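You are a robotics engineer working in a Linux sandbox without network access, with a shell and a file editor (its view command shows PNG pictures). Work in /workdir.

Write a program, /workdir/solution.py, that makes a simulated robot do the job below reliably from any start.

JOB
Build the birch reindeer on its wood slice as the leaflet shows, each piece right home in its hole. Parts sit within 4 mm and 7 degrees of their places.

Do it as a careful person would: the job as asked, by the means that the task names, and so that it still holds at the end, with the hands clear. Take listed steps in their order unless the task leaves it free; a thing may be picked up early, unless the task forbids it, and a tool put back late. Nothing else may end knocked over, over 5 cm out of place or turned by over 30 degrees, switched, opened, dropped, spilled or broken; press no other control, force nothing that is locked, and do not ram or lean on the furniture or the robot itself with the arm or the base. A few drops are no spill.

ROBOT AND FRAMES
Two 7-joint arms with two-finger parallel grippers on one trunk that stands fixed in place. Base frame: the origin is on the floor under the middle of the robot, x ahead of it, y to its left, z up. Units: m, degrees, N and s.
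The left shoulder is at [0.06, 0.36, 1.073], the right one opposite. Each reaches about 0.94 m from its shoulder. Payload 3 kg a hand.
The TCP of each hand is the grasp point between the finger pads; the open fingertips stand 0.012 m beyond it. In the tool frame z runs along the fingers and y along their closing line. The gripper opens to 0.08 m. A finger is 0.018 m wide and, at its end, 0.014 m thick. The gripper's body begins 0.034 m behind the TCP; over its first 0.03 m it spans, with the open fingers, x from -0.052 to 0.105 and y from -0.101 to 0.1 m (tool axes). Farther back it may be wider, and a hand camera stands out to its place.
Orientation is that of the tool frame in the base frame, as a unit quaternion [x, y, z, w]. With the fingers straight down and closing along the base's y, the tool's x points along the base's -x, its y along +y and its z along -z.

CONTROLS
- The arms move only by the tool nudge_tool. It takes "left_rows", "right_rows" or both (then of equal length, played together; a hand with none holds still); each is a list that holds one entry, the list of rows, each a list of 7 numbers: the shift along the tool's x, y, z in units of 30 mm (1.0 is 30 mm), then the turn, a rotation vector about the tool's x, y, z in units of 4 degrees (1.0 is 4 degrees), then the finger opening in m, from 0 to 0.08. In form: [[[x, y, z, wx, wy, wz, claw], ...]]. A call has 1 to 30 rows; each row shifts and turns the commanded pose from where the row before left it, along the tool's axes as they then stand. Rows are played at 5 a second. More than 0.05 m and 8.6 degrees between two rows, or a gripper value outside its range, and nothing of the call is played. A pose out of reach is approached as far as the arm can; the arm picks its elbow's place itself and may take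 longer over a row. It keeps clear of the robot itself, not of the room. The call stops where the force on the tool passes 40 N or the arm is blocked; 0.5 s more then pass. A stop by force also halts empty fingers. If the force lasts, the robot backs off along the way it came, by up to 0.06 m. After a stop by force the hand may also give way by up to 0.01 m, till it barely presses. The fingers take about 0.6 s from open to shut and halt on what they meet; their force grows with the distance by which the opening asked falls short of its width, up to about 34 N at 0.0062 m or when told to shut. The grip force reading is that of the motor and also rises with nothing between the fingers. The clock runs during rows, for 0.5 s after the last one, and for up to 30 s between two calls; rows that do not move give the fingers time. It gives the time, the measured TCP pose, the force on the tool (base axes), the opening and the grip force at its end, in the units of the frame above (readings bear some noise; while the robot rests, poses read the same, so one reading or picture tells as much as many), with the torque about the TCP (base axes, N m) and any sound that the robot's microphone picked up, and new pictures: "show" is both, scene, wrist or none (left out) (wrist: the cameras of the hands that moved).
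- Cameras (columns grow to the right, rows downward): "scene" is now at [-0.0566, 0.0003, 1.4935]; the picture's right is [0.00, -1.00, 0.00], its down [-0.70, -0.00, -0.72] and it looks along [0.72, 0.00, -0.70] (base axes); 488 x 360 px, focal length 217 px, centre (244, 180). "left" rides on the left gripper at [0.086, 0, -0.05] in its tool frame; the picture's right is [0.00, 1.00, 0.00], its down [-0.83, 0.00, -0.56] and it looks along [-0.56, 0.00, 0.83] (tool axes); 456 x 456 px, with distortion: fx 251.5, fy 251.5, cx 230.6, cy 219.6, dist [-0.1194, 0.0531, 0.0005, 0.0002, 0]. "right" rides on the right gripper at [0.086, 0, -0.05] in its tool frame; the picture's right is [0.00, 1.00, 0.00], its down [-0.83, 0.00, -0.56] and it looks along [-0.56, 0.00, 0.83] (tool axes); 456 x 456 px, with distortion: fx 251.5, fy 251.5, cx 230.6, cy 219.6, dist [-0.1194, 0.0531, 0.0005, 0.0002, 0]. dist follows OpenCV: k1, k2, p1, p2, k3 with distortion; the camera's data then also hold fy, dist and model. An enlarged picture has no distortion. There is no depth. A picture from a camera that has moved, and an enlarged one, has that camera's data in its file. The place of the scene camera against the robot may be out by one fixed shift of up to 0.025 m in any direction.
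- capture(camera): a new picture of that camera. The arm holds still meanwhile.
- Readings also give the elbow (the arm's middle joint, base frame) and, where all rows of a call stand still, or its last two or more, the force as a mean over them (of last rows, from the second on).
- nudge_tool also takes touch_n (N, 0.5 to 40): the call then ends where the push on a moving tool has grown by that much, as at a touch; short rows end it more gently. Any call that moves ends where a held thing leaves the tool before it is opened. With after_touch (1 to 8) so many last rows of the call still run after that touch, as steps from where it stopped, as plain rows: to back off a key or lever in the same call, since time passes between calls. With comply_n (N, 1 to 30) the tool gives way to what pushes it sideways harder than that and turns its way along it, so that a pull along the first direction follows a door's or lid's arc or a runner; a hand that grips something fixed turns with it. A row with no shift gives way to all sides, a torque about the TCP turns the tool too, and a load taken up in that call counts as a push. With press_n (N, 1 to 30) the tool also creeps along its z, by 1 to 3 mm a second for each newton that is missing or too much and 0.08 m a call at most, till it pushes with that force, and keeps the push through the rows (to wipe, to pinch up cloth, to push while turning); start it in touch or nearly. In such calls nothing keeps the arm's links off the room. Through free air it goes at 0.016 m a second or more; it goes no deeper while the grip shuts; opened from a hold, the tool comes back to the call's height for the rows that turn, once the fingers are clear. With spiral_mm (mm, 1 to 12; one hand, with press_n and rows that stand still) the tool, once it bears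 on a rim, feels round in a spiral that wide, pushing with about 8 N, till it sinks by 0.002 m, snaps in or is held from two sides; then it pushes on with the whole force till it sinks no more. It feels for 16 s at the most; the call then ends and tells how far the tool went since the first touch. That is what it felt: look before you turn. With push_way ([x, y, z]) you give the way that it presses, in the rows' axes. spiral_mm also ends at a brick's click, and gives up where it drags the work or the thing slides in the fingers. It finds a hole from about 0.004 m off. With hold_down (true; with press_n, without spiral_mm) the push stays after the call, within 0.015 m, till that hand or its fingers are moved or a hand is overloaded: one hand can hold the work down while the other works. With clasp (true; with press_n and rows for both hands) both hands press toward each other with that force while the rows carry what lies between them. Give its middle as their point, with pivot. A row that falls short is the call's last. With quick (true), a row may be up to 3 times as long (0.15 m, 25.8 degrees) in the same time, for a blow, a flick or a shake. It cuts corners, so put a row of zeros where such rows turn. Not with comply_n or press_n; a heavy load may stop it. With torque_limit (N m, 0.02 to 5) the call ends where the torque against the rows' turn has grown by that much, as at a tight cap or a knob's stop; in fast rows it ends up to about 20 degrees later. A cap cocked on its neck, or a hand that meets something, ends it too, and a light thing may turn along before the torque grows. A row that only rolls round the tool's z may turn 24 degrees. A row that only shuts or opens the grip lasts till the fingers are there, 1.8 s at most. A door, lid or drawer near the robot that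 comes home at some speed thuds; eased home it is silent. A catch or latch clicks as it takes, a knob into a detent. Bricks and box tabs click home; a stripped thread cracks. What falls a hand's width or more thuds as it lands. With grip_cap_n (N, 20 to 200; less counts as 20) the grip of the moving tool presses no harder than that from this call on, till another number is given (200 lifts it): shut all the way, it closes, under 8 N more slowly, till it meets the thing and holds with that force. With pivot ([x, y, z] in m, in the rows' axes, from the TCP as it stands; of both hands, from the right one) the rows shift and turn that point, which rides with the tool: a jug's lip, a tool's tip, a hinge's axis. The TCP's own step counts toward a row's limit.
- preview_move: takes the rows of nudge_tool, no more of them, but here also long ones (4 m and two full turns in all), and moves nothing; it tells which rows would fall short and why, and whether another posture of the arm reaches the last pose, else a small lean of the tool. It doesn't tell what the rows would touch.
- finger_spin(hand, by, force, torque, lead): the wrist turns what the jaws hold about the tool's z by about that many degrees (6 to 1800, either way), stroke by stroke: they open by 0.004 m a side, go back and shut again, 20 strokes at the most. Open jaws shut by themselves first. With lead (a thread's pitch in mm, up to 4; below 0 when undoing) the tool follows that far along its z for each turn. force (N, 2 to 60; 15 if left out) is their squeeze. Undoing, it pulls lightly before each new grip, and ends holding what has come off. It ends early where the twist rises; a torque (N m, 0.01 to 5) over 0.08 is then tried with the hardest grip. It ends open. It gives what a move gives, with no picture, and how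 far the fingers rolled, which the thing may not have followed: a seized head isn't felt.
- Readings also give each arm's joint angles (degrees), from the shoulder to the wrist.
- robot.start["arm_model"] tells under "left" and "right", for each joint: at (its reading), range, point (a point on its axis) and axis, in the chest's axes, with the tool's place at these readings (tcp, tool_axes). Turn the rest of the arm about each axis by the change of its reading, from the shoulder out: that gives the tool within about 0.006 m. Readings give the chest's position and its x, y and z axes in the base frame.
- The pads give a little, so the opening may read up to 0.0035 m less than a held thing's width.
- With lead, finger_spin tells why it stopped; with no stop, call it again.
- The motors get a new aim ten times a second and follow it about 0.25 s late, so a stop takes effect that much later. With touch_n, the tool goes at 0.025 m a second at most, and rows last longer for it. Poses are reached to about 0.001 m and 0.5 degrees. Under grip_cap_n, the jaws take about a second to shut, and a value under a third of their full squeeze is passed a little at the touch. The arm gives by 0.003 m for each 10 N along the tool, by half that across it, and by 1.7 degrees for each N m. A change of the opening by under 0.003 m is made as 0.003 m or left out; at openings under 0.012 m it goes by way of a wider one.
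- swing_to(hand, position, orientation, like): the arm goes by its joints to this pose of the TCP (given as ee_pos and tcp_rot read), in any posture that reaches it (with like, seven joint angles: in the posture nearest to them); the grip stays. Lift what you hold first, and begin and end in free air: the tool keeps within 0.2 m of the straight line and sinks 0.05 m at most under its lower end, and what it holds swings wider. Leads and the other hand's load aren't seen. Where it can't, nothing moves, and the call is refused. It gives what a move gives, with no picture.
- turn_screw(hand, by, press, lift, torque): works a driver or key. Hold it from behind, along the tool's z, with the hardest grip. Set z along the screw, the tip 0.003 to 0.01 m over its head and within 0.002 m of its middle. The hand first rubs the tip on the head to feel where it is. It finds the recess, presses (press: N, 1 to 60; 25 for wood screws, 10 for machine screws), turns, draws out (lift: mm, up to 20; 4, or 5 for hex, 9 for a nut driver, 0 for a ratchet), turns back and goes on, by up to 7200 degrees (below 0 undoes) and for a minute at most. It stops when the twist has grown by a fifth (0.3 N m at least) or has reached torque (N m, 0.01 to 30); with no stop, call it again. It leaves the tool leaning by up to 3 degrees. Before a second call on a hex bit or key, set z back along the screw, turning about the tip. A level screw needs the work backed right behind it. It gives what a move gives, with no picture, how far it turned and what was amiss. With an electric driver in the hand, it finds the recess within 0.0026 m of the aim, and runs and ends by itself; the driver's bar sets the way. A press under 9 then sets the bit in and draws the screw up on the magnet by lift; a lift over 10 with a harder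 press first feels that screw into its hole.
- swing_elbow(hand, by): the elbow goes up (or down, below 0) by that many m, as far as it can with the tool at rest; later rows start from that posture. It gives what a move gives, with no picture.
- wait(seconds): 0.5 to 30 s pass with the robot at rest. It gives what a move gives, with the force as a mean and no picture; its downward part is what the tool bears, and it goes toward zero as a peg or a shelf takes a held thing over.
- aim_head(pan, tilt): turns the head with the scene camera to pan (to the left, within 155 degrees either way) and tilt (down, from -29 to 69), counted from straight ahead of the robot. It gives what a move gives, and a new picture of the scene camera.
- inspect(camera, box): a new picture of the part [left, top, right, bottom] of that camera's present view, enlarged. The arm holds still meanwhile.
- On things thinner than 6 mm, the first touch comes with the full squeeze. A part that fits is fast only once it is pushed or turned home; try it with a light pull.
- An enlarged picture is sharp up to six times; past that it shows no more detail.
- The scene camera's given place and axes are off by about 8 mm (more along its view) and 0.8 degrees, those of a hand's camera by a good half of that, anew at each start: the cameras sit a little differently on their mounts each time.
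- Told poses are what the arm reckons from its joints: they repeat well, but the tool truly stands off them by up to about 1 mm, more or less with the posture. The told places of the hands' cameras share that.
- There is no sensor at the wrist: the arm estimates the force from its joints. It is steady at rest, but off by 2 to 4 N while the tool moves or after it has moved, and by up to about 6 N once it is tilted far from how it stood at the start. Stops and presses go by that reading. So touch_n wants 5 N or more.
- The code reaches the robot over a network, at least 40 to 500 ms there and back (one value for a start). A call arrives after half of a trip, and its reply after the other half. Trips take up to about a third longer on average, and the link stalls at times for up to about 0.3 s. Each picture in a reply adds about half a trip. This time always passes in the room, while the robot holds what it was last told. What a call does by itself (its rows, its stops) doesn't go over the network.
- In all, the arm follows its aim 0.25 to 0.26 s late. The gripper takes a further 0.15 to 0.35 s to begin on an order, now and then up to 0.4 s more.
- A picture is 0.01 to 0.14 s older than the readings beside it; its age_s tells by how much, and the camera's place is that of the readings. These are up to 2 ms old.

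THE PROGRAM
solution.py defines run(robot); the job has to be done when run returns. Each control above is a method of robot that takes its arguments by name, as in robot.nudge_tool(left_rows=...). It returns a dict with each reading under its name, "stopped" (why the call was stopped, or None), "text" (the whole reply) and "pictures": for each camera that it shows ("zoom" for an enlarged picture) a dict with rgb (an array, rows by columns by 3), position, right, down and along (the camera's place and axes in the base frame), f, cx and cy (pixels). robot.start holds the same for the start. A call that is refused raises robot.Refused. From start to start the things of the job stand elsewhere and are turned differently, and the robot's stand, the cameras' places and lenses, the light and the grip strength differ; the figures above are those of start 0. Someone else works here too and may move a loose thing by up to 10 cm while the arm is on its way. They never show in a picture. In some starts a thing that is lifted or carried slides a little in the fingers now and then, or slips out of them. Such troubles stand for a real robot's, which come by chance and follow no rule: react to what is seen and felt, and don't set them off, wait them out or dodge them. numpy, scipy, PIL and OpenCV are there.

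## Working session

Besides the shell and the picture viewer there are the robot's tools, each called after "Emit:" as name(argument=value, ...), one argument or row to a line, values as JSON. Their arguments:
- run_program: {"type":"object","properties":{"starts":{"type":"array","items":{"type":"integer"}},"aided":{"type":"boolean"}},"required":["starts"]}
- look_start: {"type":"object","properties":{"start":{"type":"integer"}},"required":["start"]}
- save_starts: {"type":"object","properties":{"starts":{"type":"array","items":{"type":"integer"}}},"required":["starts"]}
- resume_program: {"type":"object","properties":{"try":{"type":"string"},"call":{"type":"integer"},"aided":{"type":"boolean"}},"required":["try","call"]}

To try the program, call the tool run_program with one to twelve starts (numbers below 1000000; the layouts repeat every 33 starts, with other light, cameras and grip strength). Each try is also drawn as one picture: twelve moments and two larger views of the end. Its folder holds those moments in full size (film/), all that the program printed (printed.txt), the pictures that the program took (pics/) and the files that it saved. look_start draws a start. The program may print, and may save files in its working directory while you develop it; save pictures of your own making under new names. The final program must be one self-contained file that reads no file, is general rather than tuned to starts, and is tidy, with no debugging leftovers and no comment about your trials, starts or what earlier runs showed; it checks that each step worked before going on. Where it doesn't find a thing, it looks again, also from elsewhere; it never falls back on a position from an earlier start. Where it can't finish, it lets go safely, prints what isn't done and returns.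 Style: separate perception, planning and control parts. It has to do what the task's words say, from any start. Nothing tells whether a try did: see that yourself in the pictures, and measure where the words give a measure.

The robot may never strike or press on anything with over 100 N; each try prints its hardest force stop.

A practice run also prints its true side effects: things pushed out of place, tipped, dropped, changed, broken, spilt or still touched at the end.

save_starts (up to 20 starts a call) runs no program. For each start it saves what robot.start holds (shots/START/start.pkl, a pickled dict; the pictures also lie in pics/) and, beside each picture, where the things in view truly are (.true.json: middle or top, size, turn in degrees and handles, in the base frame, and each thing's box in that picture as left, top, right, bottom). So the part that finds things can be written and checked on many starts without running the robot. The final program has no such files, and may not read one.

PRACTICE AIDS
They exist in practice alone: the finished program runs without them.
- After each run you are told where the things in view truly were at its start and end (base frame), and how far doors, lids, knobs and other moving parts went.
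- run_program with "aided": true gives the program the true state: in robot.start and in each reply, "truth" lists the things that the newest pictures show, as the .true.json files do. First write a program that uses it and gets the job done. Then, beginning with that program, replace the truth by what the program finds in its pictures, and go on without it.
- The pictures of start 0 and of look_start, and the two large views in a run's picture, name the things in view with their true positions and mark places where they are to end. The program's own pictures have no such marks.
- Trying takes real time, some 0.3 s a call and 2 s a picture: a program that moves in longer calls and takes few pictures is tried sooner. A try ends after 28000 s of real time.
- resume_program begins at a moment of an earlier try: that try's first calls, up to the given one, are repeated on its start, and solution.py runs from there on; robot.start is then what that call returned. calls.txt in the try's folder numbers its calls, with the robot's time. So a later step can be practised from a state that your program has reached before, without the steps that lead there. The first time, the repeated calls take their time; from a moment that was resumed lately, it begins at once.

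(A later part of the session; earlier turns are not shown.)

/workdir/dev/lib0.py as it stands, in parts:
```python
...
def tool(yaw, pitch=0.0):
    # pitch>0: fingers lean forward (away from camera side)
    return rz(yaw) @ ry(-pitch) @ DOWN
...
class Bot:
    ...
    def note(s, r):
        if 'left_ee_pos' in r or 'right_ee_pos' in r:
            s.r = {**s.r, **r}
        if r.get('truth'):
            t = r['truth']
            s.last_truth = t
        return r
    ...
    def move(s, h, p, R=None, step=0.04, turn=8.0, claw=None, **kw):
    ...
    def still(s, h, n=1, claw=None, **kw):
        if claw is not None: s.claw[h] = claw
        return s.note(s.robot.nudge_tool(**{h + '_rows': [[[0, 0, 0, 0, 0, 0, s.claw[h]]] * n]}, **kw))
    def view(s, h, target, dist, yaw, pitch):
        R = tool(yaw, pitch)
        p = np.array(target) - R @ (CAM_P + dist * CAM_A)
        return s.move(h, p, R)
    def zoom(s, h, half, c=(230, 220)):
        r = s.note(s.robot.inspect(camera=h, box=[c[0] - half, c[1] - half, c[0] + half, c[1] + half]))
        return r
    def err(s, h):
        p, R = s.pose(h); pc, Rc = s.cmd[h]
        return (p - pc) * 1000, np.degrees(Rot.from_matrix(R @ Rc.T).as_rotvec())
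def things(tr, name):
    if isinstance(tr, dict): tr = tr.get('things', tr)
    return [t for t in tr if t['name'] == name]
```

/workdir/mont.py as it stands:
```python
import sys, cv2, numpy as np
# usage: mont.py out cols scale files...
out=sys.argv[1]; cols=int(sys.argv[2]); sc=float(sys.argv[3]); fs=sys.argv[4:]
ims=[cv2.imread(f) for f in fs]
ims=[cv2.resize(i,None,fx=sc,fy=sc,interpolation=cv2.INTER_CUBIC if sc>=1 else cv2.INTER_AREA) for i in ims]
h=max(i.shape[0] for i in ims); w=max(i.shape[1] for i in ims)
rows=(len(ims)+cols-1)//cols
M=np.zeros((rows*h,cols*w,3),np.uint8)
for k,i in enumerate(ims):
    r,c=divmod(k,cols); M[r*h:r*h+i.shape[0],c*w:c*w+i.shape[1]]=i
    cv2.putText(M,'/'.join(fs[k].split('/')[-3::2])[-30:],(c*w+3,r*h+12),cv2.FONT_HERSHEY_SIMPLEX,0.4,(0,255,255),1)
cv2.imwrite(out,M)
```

View /workdir/pics/m.png

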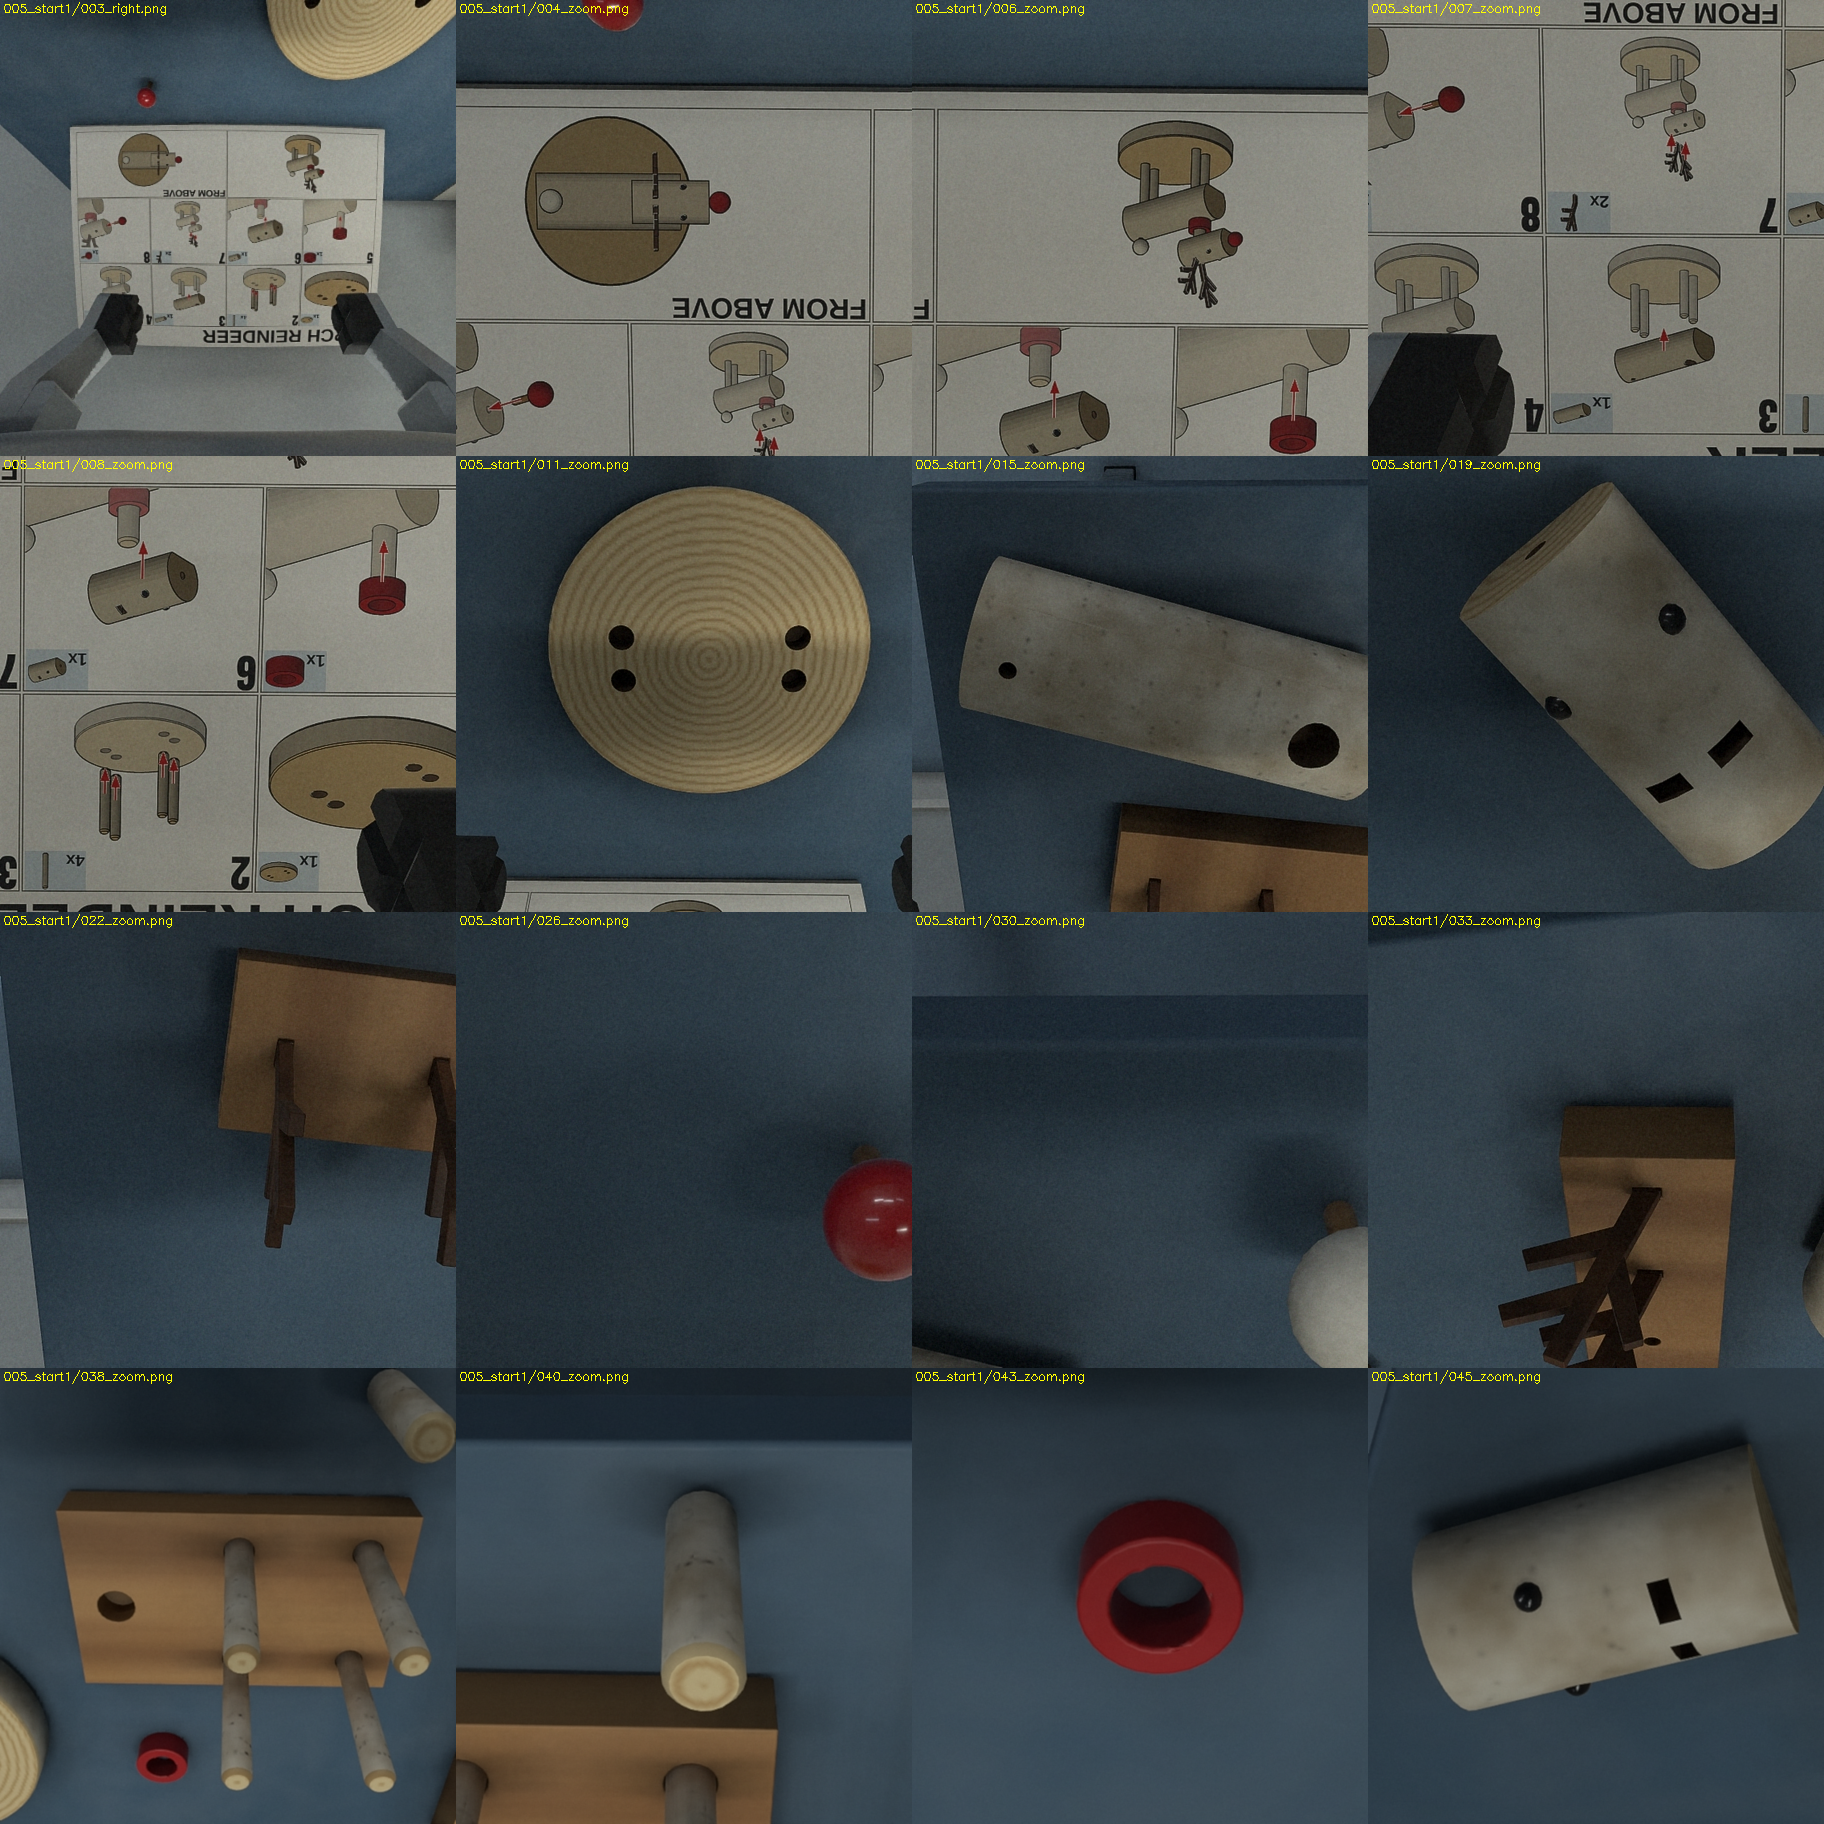

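```bash
cd /workdir; python3 - <<'EOF'
import pickle, numpy as np, cv2
from scipy.spatial.transform import Rotation as Rot
np.set_printoptions(precision=4, suppress=True, linewidth=170)
T=[]
for s in range(33):
    d=pickle.load(open(f'shots/{s}/start.pkl','rb'))
    if s%4==0:
        for h in ('left','right'):
            p=d['pictures'][h]; R=Rot.from_quat(d[h+'_tcp_rot']).as_matrix()
            print(s,h,R.T@(p['position']-d[h+'_ee_pos']),R.T@p['along'],R.T@p['right'],p['f'],p['fy'],p['cx'],p['cy'],p['dist'][:2], d[h+'_ee_pos'])
        p=d['pictures']['scene']; print(p['position'],p['f'],d['head pan, tilt'])
    im=d['pictures']['scene']['rgb'][90:250,110:380]
    T.append(cv2.cvtColor(im,cv2.COLOR_RGB2BGR))
T=T[:30]
cv2.imwrite('pics/m.png',np.vstack([np.hstack(T[i:i+5]) for i in range(0,30,5)]))
EOF
```

```text
0 left [ 0.0857  0.0006 -0.0507] [-0.562  -0.0006  0.8272] [-0.0013  1.     -0.0001] 251.5 251.5 230.6 219.6 [-0.1194  0.0531] [0.6495, 0.2224, 0.9959]
0 right [ 0.086   0.0012 -0.0494] [-0.5625 -0.0016  0.8267] [-0.0017  1.      0.0009] 251.5 251.5 230.6 219.6 [-0.1194  0.0531] [0.5529, -0.2539, 1.0003]
[-0.0566  0.0003  1.4935] 217.1 [0.2, 44.1]
4 left [ 0.0863 -0.0003 -0.0505] [-0.5616  0.0009  0.8275] [ 0.0014  1.     -0.0001] 251.5 251.5 230.6 219.6 [-0.1194  0.0531] [0.2914, 0.7102, 0.994]
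4 right [ 0.0865 -0.0011 -0.0498] [-0.5625  0.0009  0.8268] [ 0.0011  1.     -0.0004] 251.5 251.5 230.6 219.6 [-0.1194  0.0531] [0.5146, -0.0839, 1.0429]
[-0.0576  0.0237  1.4961] 188.1 [12.6, 42.8]
8 left [ 0.0855  0.0001 -0.0508] [-0.5611 -0.001   0.8277] [-0.0013  1.      0.0005] 251.5 251.5 230.6 219.6 [-0.1194  0.0531] [0.6496, 0.2501, 1.0341]
8 right [ 0.0853  0.0006 -0.0496] [-0.5614 -0.002   0.8275] [-0.0019  1.      0.0012] 251.5 251.5 230.6 219.6 [-0.1194  0.0531] [0.5416, -0.2514, 1.0347]
[-0.0569  0.0032  1.4931] 190.0 [1.7, 44.4]
12 left [ 0.086   0.0009 -0.0506] [-0.5618 -0.0013  0.8272] [-0.0003  1.      0.0013] 251.5 251.5 230.6 219.6 [-0.1194  0.0531] [0.551, 0.1822, 1.0318]
12 right [ 0.0863  0.0014 -0.0495] [-0.5617 -0.0023  0.8274] [-0.0014  1.      0.0018] 251.5 251.5 230.6 219.6 [-0.1194  0.0531] [0.5898, -0.306, 1.0641]
[-0.0567  0.0145  1.4948] 219.8 [7.7, 43.5]
16 left [ 0.0862 -0.0005 -0.0509] [-0.5614 -0.0004  0.8276] [-0.0013  1.     -0.0003] 251.5 251.5 230.6 219.6 [-0.1194  0.0531] [0.5562, 0.3021, 1.0263]
16 right [ 0.0855 -0.0011 -0.0493] [-0.5614  0.0004  0.8276] [ 0.0004  1.     -0.0002] 251.5 251.5 230.6 219.6 [-0.1194  0.0531] [0.6284, -0.2003, 1.0204]
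[-0.0558  0.0157  1.4966] 203.8 [8.3, 42.5]
20 left [ 0.0856  0.0001 -0.0507] [-0.5615  0.0003  0.8275] [ 0.0002  1.     -0.0003] 251.5 251.5 230.6 219.6 [-0.1194  0.0531] [0.5875, 0.2523, 0.9999]
20 right [ 0.0853  0.0011 -0.0493] [-0.5613 -0.0005  0.8277] [-0.0002  1.      0.0005] 251.5 251.5 230.6 219.6 [-0.1194  0.0531] [0.5339, -0.1851, 0.9872]
[-0.0586  0.0071  1.4908] 238.8 [3.8, 45.6]
24 left [ 0.0865  0.0002 -0.0499] [-0.5631 -0.0002  0.8264] [-0.0008  1.     -0.0004] 251.5 251.5 230.6 219.6 [-0.1194  0.0531] [0.5806, 0.2046, 1.0045]
24 right [ 0.0858  0.0007 -0.0497] [-0.5629  0.0006  0.8266] [ 0.      1.     -0.0007] 251.5 251.5 230.6 219.6 [-0.1194  0.0531] [0.4989, -0.1721, 1.0281]
[-0.0588  0.0061  1.4903] 216.1 [3.3, 45.9]
28 left [ 0.0864 -0.0004 -0.0506] [-0.5634  0.0012  0.8262] [ 0.0015  1.     -0.0004] 251.5 251.5 230.6 219.6 [-0.1194  0.0531] [0.3641, 0.6496, 1.0355]
28 right [ 0.0859 -0.0008 -0.0496] [-0.5639  0.0011  0.8259] [ 0.0003  1.     -0.001 ] 251.5 251.5 230.6 219.6 [-0.1194  0.0531] [0.5055, -0.2254, 1.0302]
[-0.0556 -0.0104  1.4959] 184.3 [-5.5, 42.9]
32 left [ 0.0861 -0.0006 -0.0506] [-0.5603  0.0005  0.8283] [0.0011 1.     0.0001] 251.5 251.5 230.6 219.6 [-0.1194  0.0531] [0.5996, 0.2669, 1.0394]
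32 right [ 0.0857 -0.0007 -0.0499] [-0.5608 -0.0011  0.828 ] [-0.0006  1.      0.0009] 251.5 251.5 230.6 219.6 [-0.1194  0.0531] [0.5906, -0.1903, 0.9962]
[-0.0572  0.0024  1.4927] 247.8 [1.3, 44.6]
```

View /workdir/pics/m.png

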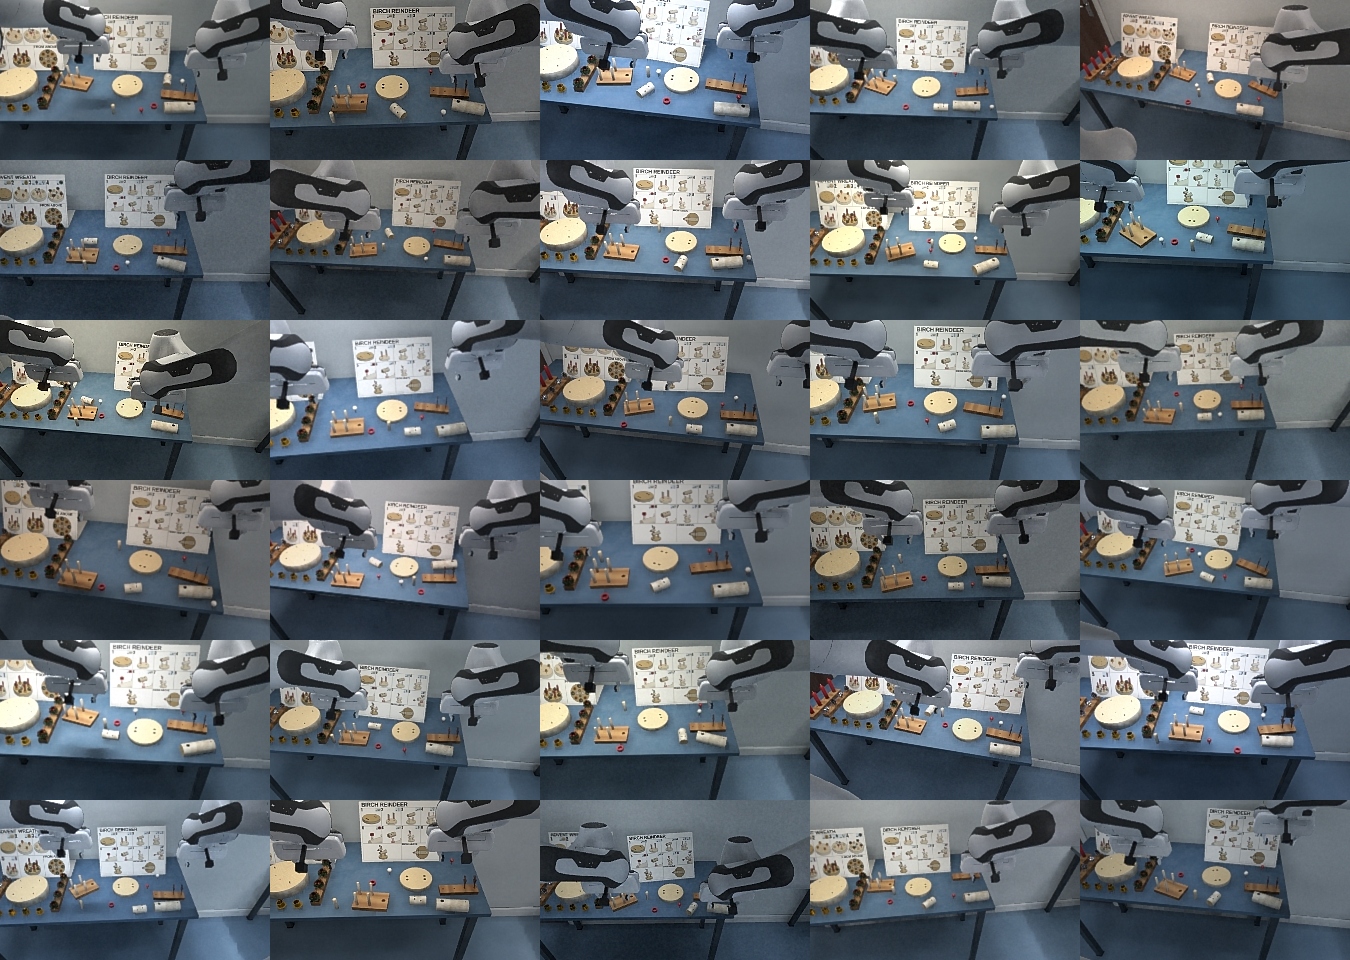

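```bash
cd /workdir; cat > dev/rec.py <<'EOF'

class Rec:
    """Development only: records every call."""
    def __init__(s, robot):
        s._r = robot; s.start = robot.start; s.Refused = robot.Refused; s.calls = [('start', {}, s._slim(robot.start))]
    def _slim(s, r):
        o = {k: v for k, v in r.items() if k not in ('pictures', 'arm_model')}
        o['pictures'] = {c: {**{k: v for k, v in p.items() if k != 'rgb'}, 'png': cv2.imencode('.jpg', p['rgb'][..., ::-1], [cv2.IMWRITE_JPEG_QUALITY, 97, cv2.IMWRITE_JPEG_SAMPLING_FACTOR, cv2.IMWRITE_JPEG_SAMPLING_FACTOR_444])[1]} for c, p in (r.get('pictures') or {}).items()}
        return o
    def __getattr__(s, n):
        f = getattr(s._r, n)
        def g(**kw):
            r = f(**kw); s.calls.append((n, kw, s._slim(r))); return r
        return g
    def save(s):
        pickle.dump(s.calls, open('calls.pkl', 'wb'))
_run = run
def run(robot):
    rec = Rec(robot)
    try: _run(rec)
    finally: rec.save()
EOF
cat > dev/e2.py <<'EOF'
def run(robot):
    b = Bot(robot)
    tr = robot.start['truth']
    def C(n, i=0): return np.array(things(tr, n)[i]['centre'])
    def swing(h, p, R):
        r = b.note(robot.swing_to(hand=h, position=[float(x) for x in p], orientation=[float(x) for x in Rot.from_matrix(R).as_quat()]))
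        b.cmd[h] = (np.array(p), R); print('swing', b.err(h), r[h + '_joint angles'])
    sc = robot.start['pictures']['scene']
    b.move('left', [0.45, 0.45, 1.1])
    P = sc['position'] + 0.62 * sc['along'] + 0.03 * sc['right']
    a, r_, d = sc['along'], sc['right'], sc['down']
    def shot(half=75):
        robot.inspect(camera='scene', box=[244 - half + 30, 180 - int(half * .74), 244 + half + 30, 180 + int(half * .74)])
    # tool z to the picture's left; y along the view
    for name, R in [('y along', np.c_[np.cross(a, -r_), a, -r_]), ('x along', np.c_[-a, np.cross(-r_, -a), -r_])]:
        try:
            swing('right', P, R)
        except robot.Refused as e:
            print(e); continue
        b.still('right', 1, claw=0.08); shot()
        b.still('right', 1, claw=0.0); shot(); print(b.r['right_width'], b.r['right_grip_force']); robot.capture(camera='right')
        b.still('right', 1, claw=0.03); shot(); robot.capture(camera='right')
    swing('right', [0.55, -0.2, 1.05], tool(0))
    S = C('small birch slice') + [0, 0, 0.012]
    b.still('right', 1, claw=0.08)
    for dist, yaw, pitch in [(0.2, 25, 0), (0.16, -30, 10), (0.25, 80, 0), (0.18, 130, -10), (0.18, 190, -20), (0.3, 25, 0), (0.18, 25, -20), (0.2, 25, 20)]:
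        b.view('right', S, dist, yaw, pitch); print(dist, yaw, pitch, b.err('right'), b.r['right_joint angles'])
        b.zoom('right', int(251 * 0.085 / dist))
    print(b.r['text'])
EOF
cat dev/lib0.py dev/e2.py dev/rec.py > solution.py
```

```text
(no output)
```

Emit:
run_program(
  starts=[20],
  aided=true,
)

```text
start 20: the program ran to its end; ended at 60 s after 37 calls; force stops 0; side effects: none; picture: runs/006_start20/film.png
truly, at the start (base frame, m): small birch slice middle [0.682, 0.023, 0.752], turned -94.0 degrees; thin birch leg middle [0.76, 0.395, 0.788], turned -106.0 degrees; thin birch leg middle [0.817, 0.378, 0.788], turned -106.0 degrees; thin birch leg middle [0.744, 0.342, 0.788], turned -106.0 degrees; thin birch leg middle [0.802, 0.325, 0.788], turned -106.0 degrees; reindeer body middle [0.599, -0.196, 0.761], turned -75.0 degrees; thick birch neck middle [0.706, 0.203, 0.77], turned -16.0 degrees; red collar ring middle [0.738, 0.154, 0.747], turned 172.0 degrees; reindeer head middle [0.655, 0.171, 0.757], turned 83.0 degrees; brown antler middle [0.736, -0.239, 0.781], turned -8.0 degrees; brown antler middle [0.742, -0.195, 0.781], turned -8.0 degrees; red nose middle [0.823, -0.155, 0.758], turned 19.0 degrees; white pompom tail middle [0.807, 0.073, 0.76], turned 9.0 degrees; boxwood pick middle [0.618, 0.46, 0.773], turned -90.0 degrees; antler block middle [0.729, -0.165, 0.75], turned -8.0 degrees; boxwood pick middle [0.696, 0.46, 0.773], turned -90.0 degrees
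truly, at the end (base frame, m): small birch slice middle [0.682, 0.023, 0.752], turned -94.0 degrees; thin birch leg middle [0.76, 0.395, 0.788], turned -106.0 degrees; thin birch leg middle [0.817, 0.378, 0.788], turned -106.0 degrees; thin birch leg middle [0.744, 0.342, 0.788], turned -106.0 degrees; thin birch leg middle [0.802, 0.325, 0.788], turned -106.0 degrees; reindeer body middle [0.599, -0.196, 0.761], turned -75.0 degrees; thick birch neck middle [0.706, 0.203, 0.77], turned -16.0 degrees; red collar ring middle [0.738, 0.154, 0.747], turned 172.0 degrees; reindeer head middle [0.655, 0.171, 0.757], turned 83.0 degrees; red nose middle [0.823, -0.155, 0.758], turned 19.0 degrees; white pompom tail middle [0.807, 0.073, 0.76], turned 9.0 degrees; antler block middle [0.729, -0.165, 0.75], turned -8.0 degrees; reindeer leaflet middle [0.958, -0.005, 0.873], turned -91.0 degrees; boxwood pick middle [0.618, 0.46, 0.773], turned -90.0 degrees; brass candle cup middle [0.597, 0.535, 0.756], turned -90.0 degrees; leg block middle [0.773, 0.333, 0.75], turned -106.0 degrees
swing (array([-0.225,  0.453,  0.138]), array([-0.0943,  0.3052, -0.205 ])) [38.8, -7.2, -9.7, 153.4, 111.0, 75.1, 76.6]
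0.0 25.9
swing (array([-0.125,  0.353,  0.138]), array([-0.0694,  0.0554, -0.0393])) [29.5, -7.1, -0.6, 153.4, 111.3, 76.2, -13.2]
0.0 25.6
swing (array([ 0.1,  0. , -0.3]), array([ 0.    ,  0.1146, -0.1146])) [18.4, -4.1, -0.4, 126.6, 0.0, 57.5, 18.2]
0.2 25 0 (array([-0.2735,  0.2571,  0.2   ]), array([-0.1366,  0.087 , -0.1785])) [26.7, 40.0, 6.3, 88.9, -5.3, 51.5, 10.1]
0.16 -30 10 (array([ 0.5228, -0.0776, -0.3887]), array([-0.1628, -0.0551, -0.2579])) [42.0, 45.0, -9.3, 87.8, -3.9, 43.8, 68.6]
0.25 80 0 (array([-0.2362, -0.128 ,  0.95  ]), array([-0.0737,  0.0878,  0.0219])) [14.6, 35.8, 16.7, 90.9, -12.0, 55.1, -44.8]
0.18 130 -10 (array([-0.362 , -0.3138,  0.6094]), array([-0.2102,  0.0873, -0.2668])) [19.6, 47.4, 18.9, 80.7, -29.2, 56.0, -80.2]
0.18 190 -20 (array([-0.5309,  1.0977,  0.817 ]), array([ 0.0114, -0.1149, -0.0973])) [9.5, 40.8, 25.1, 100.3, -47.6, 29.9, -124.1]
0.3 25 0 (array([ 0.461 ,  0.5083, -0.2   ]), array([ 0.0871,  0.1367, -0.6263])) [23.9, 24.0, 9.6, 102.5, -4.6, 53.9, 10.9]
0.18 25 -20 (array([-11.1332,  -5.1691,  11.617 ]), array([ 1.0608, -1.9792, -0.2419])) [28.1, 68.8, 7.9, 35.4, -5.0, 93.7, 7.9]
0.2 25 20 (array([-11.2452,  -5.1354,   8.3888]), array([ 1.2069, -2.1477, -0.4901])) [30.3, 28.2, 0.9, 119.6, -15.7, 10.2, 21.4]
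t: 58.8
left_ee_pos: [0.4508, 0.4494, 1.1001]
left_tcp_rot: [0.001, 1.0, 0.0, 0.0]
left_ft_force: [0.2, -3.2, 0.1]
left_wrist_torque: [0.38, 0.03, 0.03]
left_width: 0.0799
left_grip_force: 0.1
left_joint angles: [-4.3, -27.4, -7.7, 141.7, -3.9, 65.6, -9.7]
left_elbow: [-0.0129, 0.366, 1.3909]
right_ee_pos: [0.6125, -0.0093, 0.8718]
right_tcp_rot: [-0.208, 0.959, 0.043, 0.19]
right_ft_force: [-1.0, 3.8, -1.0]
right_wrist_torque: [-0.04, -0.22, -0.09]
right_width: 0.0799
right_grip_force: 0.0
right_joint angles: [30.3, 28.2, 0.9, 119.6, -15.7, 10.2, 21.4]
right_elbow: [0.2511, -0.247, 1.3118]
right joints allow a turn about the tool's z of: [150.0, -260.0]
chest position: [-0.0, -0.0001, 1.0729]
chest axes: [[1.0, -0.0001, 0.0], [0.0001, 1.0, 0.0], [0.0, 0.0, 1.0]]
head pan, tilt: [3.8, 45.6]
```

```bash
cd /workdir; ls runs/006_start20; cat > dev/load.py <<'EOF'
import pickle, cv2, numpy as np, glob
from scipy.spatial.transform import Rotation as Rot
np.set_printoptions(precision=4, suppress=True, linewidth=170)
def load(n):
    d=glob.glob(f'/workdir/runs/{n}*')[0]
    C=pickle.load(open(d+'/calls.pkl','rb'))
    for n,kw,r in C:
        for p in r['pictures'].values(): p['rgb']=cv2.imdecode(p.pop('png'),1)[...,::-1].copy()
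    return C
EOF
python3 - <<'EOF'
import sys; sys.path.insert(0,'dev')
from load import *
C=load('006')
last=C[0][2]
for n,kw,r in C:
    if 'right_ee_pos' in r: last=r
    for c,p in r['pictures'].items():
        if c=='right' or kw.get('camera')=='right':
            R=Rot.from_quat(last['right_tcp_rot']).as_matrix()
            print(n,'right_ee_pos' in r,R.T@(p['position']-last['right_ee_pos']),R.T@p['along'],R.T@p['right'],p['f'],p['cx'],p['cy'],kw.get('box'))
print([ (n,r['text'][:300]) for n,kw,r in C if n in('capture','inspect')][:4])
print([r['text'] for n,kw,r in C if 'reach' in r['text']][0][-700:])
print([t for t in C[-1][2]['truth'] if 'leaf' in t['name']], [t for n,kw,r in C for t in r.get('truth',[]) if 'leaf' in t['name']][:1])
EOF
python3 mont.py pics/m.png 4 0.9 $(ls runs/006_start20/pics/*.png | tail -n +4 | head -10)
```

```text
calls.pkl
calls.txt
film
film.png
pics
printed.txt
solution.py
start True [ 0.0853  0.0011 -0.0493] [-0.5613 -0.0005  0.8277] [-0.0002  1.      0.0005] 251.5 230.6 219.6 None
capture False [ 0.0862  0.0019 -0.0496] [-0.5635 -0.0012  0.8261] [-0.0019  1.      0.0001] 251.5 230.6 219.6 None
capture False [ 0.0862  0.0019 -0.0496] [-0.5635 -0.0012  0.8261] [-0.0019  1.      0.0001] 251.5 230.6 219.6 None
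capture False [ 0.0846  0.0001 -0.0497] [-0.5624 -0.0022  0.8268] [-0.0014  1.      0.0018] 251.5 230.6 219.6 None
capture False [ 0.0847  0.0001 -0.0497] [-0.5624 -0.0022  0.8268] [-0.0014  1.      0.0018] 251.5 230.6 219.6 None
inspect False [ 0.0856  0.0007 -0.0488] [-0.5622 -0.      0.8271] [-0.0015  1.     -0.001 ] 520.1 229.3 227.2 [124, 114, 336, 326]
inspect False [ 0.0866  0.0011 -0.0502] [-0.5614  0.0015  0.8276] [0.0052 1.     0.0017] 407.8 229.0 227.5 [97, 87, 363, 353]
inspect False [ 0.085  -0.0002 -0.0493] [-0.5609 -0.0031  0.8278] [-0.0042  1.      0.0009] 657.0 229.5 226.9 [145, 135, 315, 305]
inspect False [ 0.0862 -0.0012 -0.0491] [-0.5634 -0.0007  0.8263] [-0.0021  1.     -0.0006] 463.8 229.1 227.3 [112, 102, 348, 338]
inspect False [ 0.0873  0.0004 -0.0484] [-0.5656 -0.0024  0.8247] [-0.0031  0.9999  0.0009] 463.8 229.1 227.3 [112, 102, 348, 338]
inspect False [ 0.0856  0.0003 -0.0498] [-0.5618  0.0033  0.8272] [ 0.0052  1.     -0.0004] 792.7 230.0 226.6 [159, 149, 301, 291]
inspect False [ 0.0849  0.0005 -0.0499] [-0.5608 -0.0006  0.828 ] [-0.0004  1.      0.0005] 463.8 229.1 227.3 [112, 102, 348, 338]
inspect False [ 0.0854  0.0004 -0.0493] [-0.5601  0.0005  0.8285] [0.001  1.     0.0003] 520.1 229.3 227.2 [124, 114, 336, 326]
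[('inspect', '3.25 times; it has an f, cx and cy of its own'), ('inspect', '3.25 times; it has an f, cx and cy of its own'), ('capture', 'taken'), ('inspect', '3.25 times; it has an f, cx and cy of its own')]
141.7, -3.9, 65.5, -9.7]
left_elbow: [-0.0129, 0.366, 1.3909]
right_ee_pos: [0.6886, 0.0261, 0.8737]
right_tcp_rot: [-0.212, 0.965, -0.032, -0.151]
right_ft_force: [0.1, 0.4, -1.2]
right_wrist_torque: [-0.18, 0.06, -0.14]
right_width: 0.0799
right_grip_force: 0.1
right_joint angles: [28.1, 68.8, 7.9, 35.4, -5.0, 93.7, 7.9]
right_elbow: [0.341, -0.1972, 1.1109]
right hand out of reach, approached as far as the arm can: row 4 (row 4: the arm is stretched; short by 0.017 m and 2.0 degrees)
right joints allow a turn about the tool's z of: [110.0, -220.0]
chest position: [0.0001, 0.0, 1.0729]
chest axes: [[1.0, 0.0, -0.0001], [0.0, 1.0, -0.0001], [0.0001, 0.0001, 1.0]]
head pan, tilt: [3.8, 45.6]
[{'name': 'reindeer leaflet', 'centre': [0.958, -0.005, 0.873], 'size': [0.42, 0.193, 0.265], 'yaw': -91.0, 'tilt': 0, 'foot_top_z': [0.74, 1.005]}] [{'name': 'reindeer leaflet', 'centre': [0.958, -0.005, 0.873], 'size': [0.42, 0.193, 0.265], 'yaw': -91.0, 'tilt': 0, 'foot_top_z': [0.74, 1.005]}]
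```

View /workdir/pics/m.png

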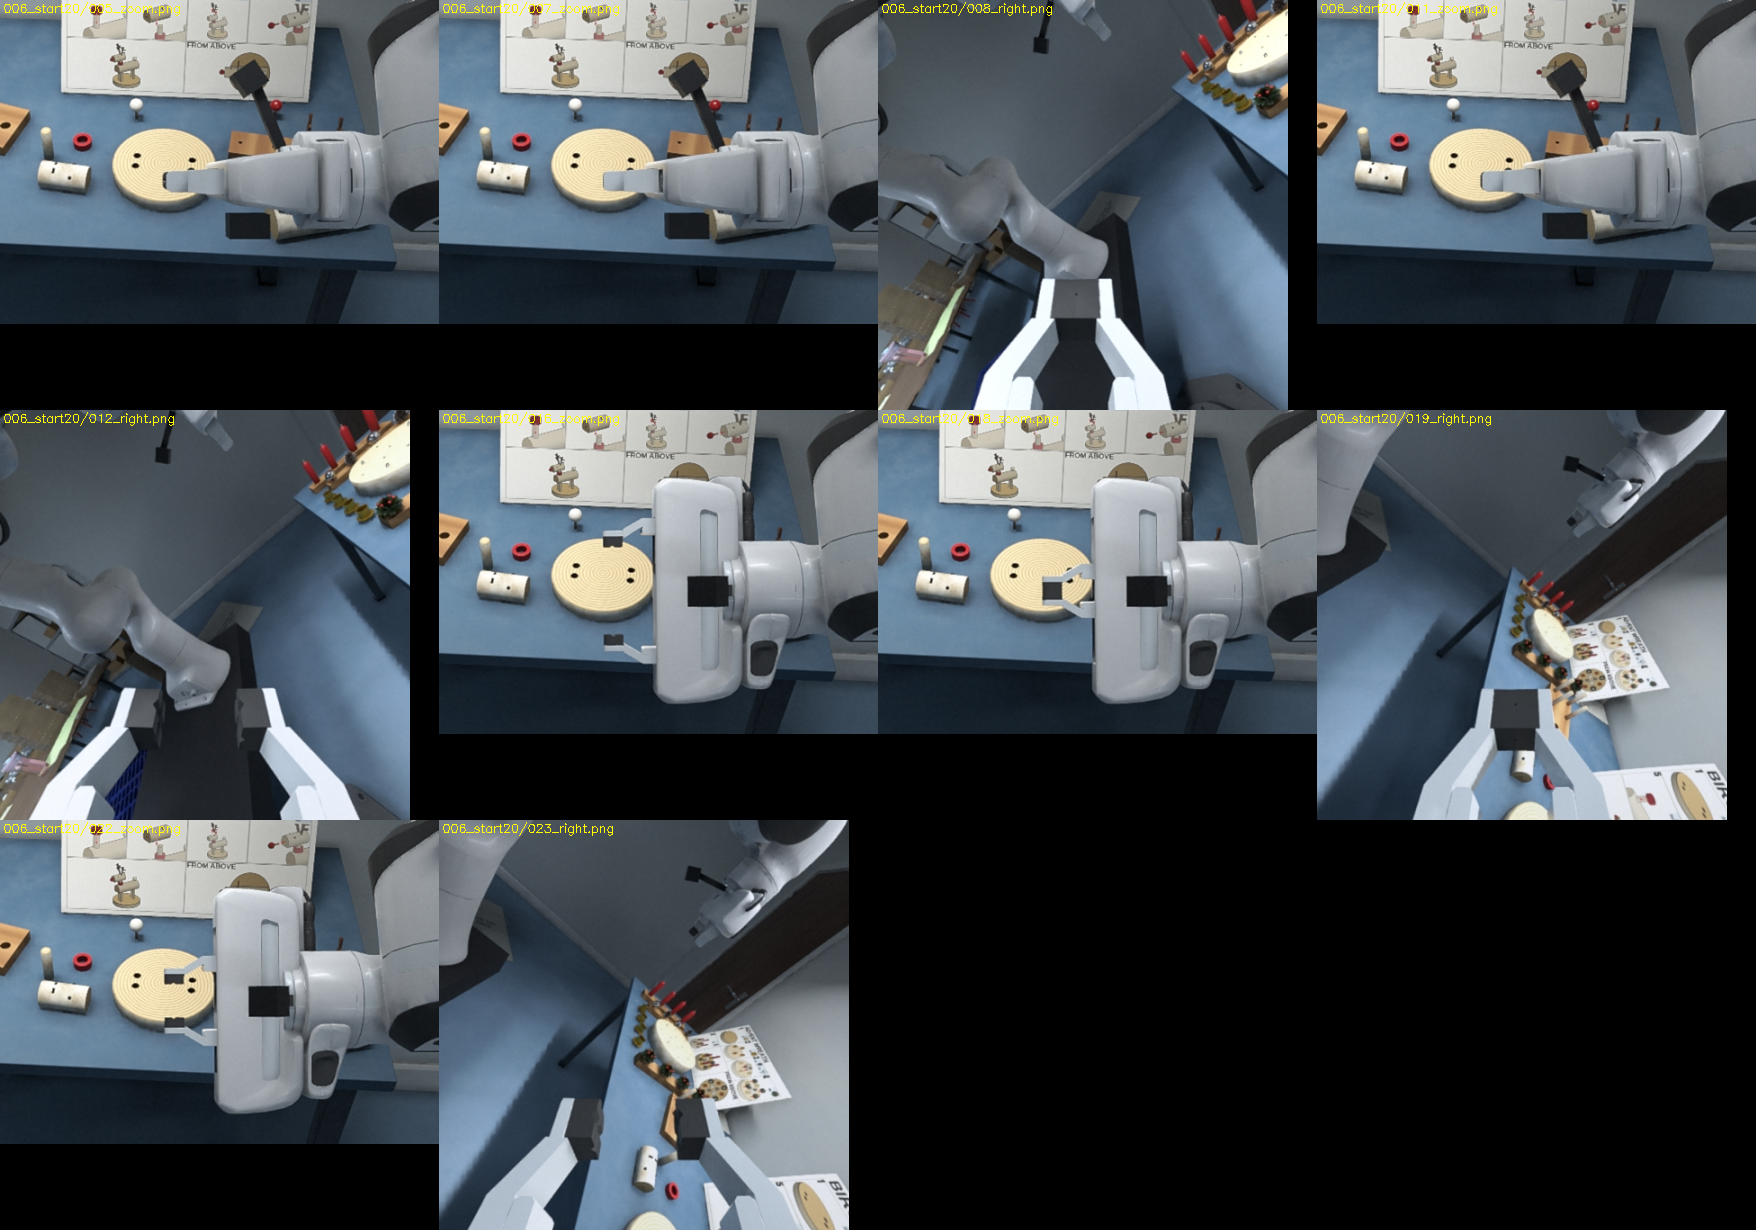

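```bash
cd /workdir; cat > dev/ba0.py <<'EOF'
import sys; sys.path.insert(0,'dev')
from load import *
from scipy.optimize import least_squares
from scipy import ndimage as ndi
def holes(p):
    g=p['rgb'].astype(np.float32).mean(2); 
    rgb=p['rgb'].astype(np.float32)
    wood=(rgb[...,0]>rgb[...,2]*1.1)&(g>80)
    wood=ndi.binary_opening(wood,iterations=2)
    l,n=ndi.label(wood); k=np.argmax(np.bincount(l.ravel())[1:])+1
    f=ndi.binary_fill_holes(l==k); m=np.median(g[l==k])
    d=f&(g<m*0.55)&ndi.binary_erosion(f,iterations=5); l,n=ndi.label(d); out=[]
    for i in np.argsort(-np.bincount(l.ravel())[1:])[:4]+1:
        mm=ndi.binary_fill_holes(l==i); ring=ndi.binary_dilation(mm,iterations=7)&~ndi.binary_dilation(mm,iterations=4)
        hi=np.median(g[ring]); lo=np.median(g[ndi.binary_erosion(mm,iterations=2)])
        w=np.clip((hi*0.8-g)/(hi*0.8-lo*1.0-0.15*hi),0,1)*ndi.binary_dilation(mm,iterations=3); w[ndi.binary_erosion(mm,iterations=2)]=1
        y,x=np.mgrid[:g.shape[0],:g.shape[1]]
        out.append([(w*x).sum()/w.sum(),(w*y).sum()/w.sum(),np.sqrt(w.sum()/np.pi)])
    return np.array(out)
if __name__=='__main__':
  C=load(sys.argv[1]); hand='right'
  V=[]
  for n,kw,r in C:
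    if hand+'_ee_pos' in r: last=r
    if n=='inspect' and kw['camera']==hand:
        p=r['pictures']['zoom']; H=holes(p)
        Rc=np.c_[p['right'],p['down'],p['along']]
        d=np.c_[(H[:,0]-p['cx'])/p['f'],(H[:,1]-p['cy'])/p['f'],np.ones(4)]@Rc.T
        X=p['position']+d*((0.764-p['position'][2])/d[:,2])[:,None]
        c=X.mean(0); o=np.argsort(np.arctan2(*(X-c)[:,:2].T[::-1])); 
        V.append((p,H[o],np.array(last[hand+'_ee_pos']),Rot.from_quat(last[hand+'_tcp_rot']).as_matrix(),X[o]))
        print(c, H[:,2].mean()/p['f']*np.linalg.norm(c-p['position']))
  a=np.radians(34.2); M=np.array([[0,1,0],[-np.cos(a),0,-np.sin(a)],[-np.sin(a),0,np.cos(a)]]).T
  for mode in('cam','tcp'):
    def res(x):
        out=[]
        for p,H,t,R,_ in V:
            if mode=='cam': Rc=Rot.from_matrix(np.c_[p['right'],p['down'],p['along']]).as_matrix(); pc=p['position']
            else: Rc=R@M; pc=t+R@[0.086,0,-0.05]
            pc=pc+Rc@x[:3]; Rc=Rc@Rot.from_rotvec(x[3:6]).as_matrix()
            Q=(x[6:].reshape(4,3)-pc)@Rc
            out.append(((Q[:,:2]/Q[:,2:]-(H[:,:2]-[p['cx'],p['cy']])/p['f'])*Q[:,2:]*1000).ravel())
        return np.concatenate(out)
    s=least_squares(res,np.r_[np.zeros(6),V[0][4].ravel()],x_scale=0.001)
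    X=s.x[6:].reshape(4,3)
    print(mode,s.x[:3]*1000,np.degrees(s.x[3:6]),'rms',np.sqrt(np.mean(s.fun**2)),X.mean(0),np.linalg.norm(X-np.roll(X,1,0),axis=1))
    print(s.fun.reshape(-1,4,2).mean(1).T)
EOF
python3 dev/ba0.py 006
python3 - <<'EOF'
import cv2,numpy as np
a=cv2.imread('runs/006_start20/pics/005_zoom.png')[40:290,160:460]; b=cv2.imread('runs/006_start20/pics/015_zoom.png')[60:340,160:460]; c=cv2.imread('runs/006_start20/pics/012_right.png')[280:420,120:340]
M=np.zeros((840,1800,3),np.uint8)
M[:750,:900]=cv2.resize(a,None,fx=3,fy=3,interpolation=cv2.INTER_CUBIC); M[:840,900:]=cv2.resize(b,None,fx=3,fy=3,interpolation=cv2.INTER_CUBIC)
cv2.imwrite('pics/m.png',cv2.resize(M,None,fx=0.7,fy=0.7,interpolation=cv2.INTER_AREA))
EOF
cat runs/006_start20/pics/005_zoom.json; grep -c . runs/006_start20/calls.txt
```

```text
[0.685  0.0201 0.764 ] 0.005756274727813995
[0.6787 0.0339 0.764 ] 0.007631961412691433
[ 0.6832 -0.0056  0.764 ] 0.005861265095518294
{"position": [-0.0586, 0.0071, 1.4908], "right": [0.0671, -0.9977, 0.0], "down": [-0.7133, -0.0479, -0.6992], "along": [0.6976, 0.0469, -0.7149], "f": 776.9, "cx": 146.4, "cy": 180.0, "age_s": 0.029}37Traceback (most recent call last):
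  File "/workdir/dev/ba0.py", line 28, in <module>
    d=np.c_[(H[:,0]-p['cx'])/p['f'],(H[:,1]-p['cy'])/p['f'],np.ones(4)]@Rc.T
      ~~~~~^^^^^^^^^^^^^^^^^^^^^^^^^^^^^^^^^^^^^^^^^^^^^^^^^^^^^^^^^^^^
    res = self.concatenate(tuple(objs), axis=axis)
ValueError: all the input array dimensions except for the concatenation axis must match exactly, but along dimension 0, the array at index 0 has size 3 and the array at index 2 has size 4
[ WARN:0@0.010] global loadsave.cpp:275 findDecoder imread_('runs/006_start20/pics/015_zoom.png'): can't open/read file: check file path/integrity
Traceback (most recent call last):
  File "<stdin>", line 2, in <module>
TypeError: 'NoneType' object is not subscriptable
```

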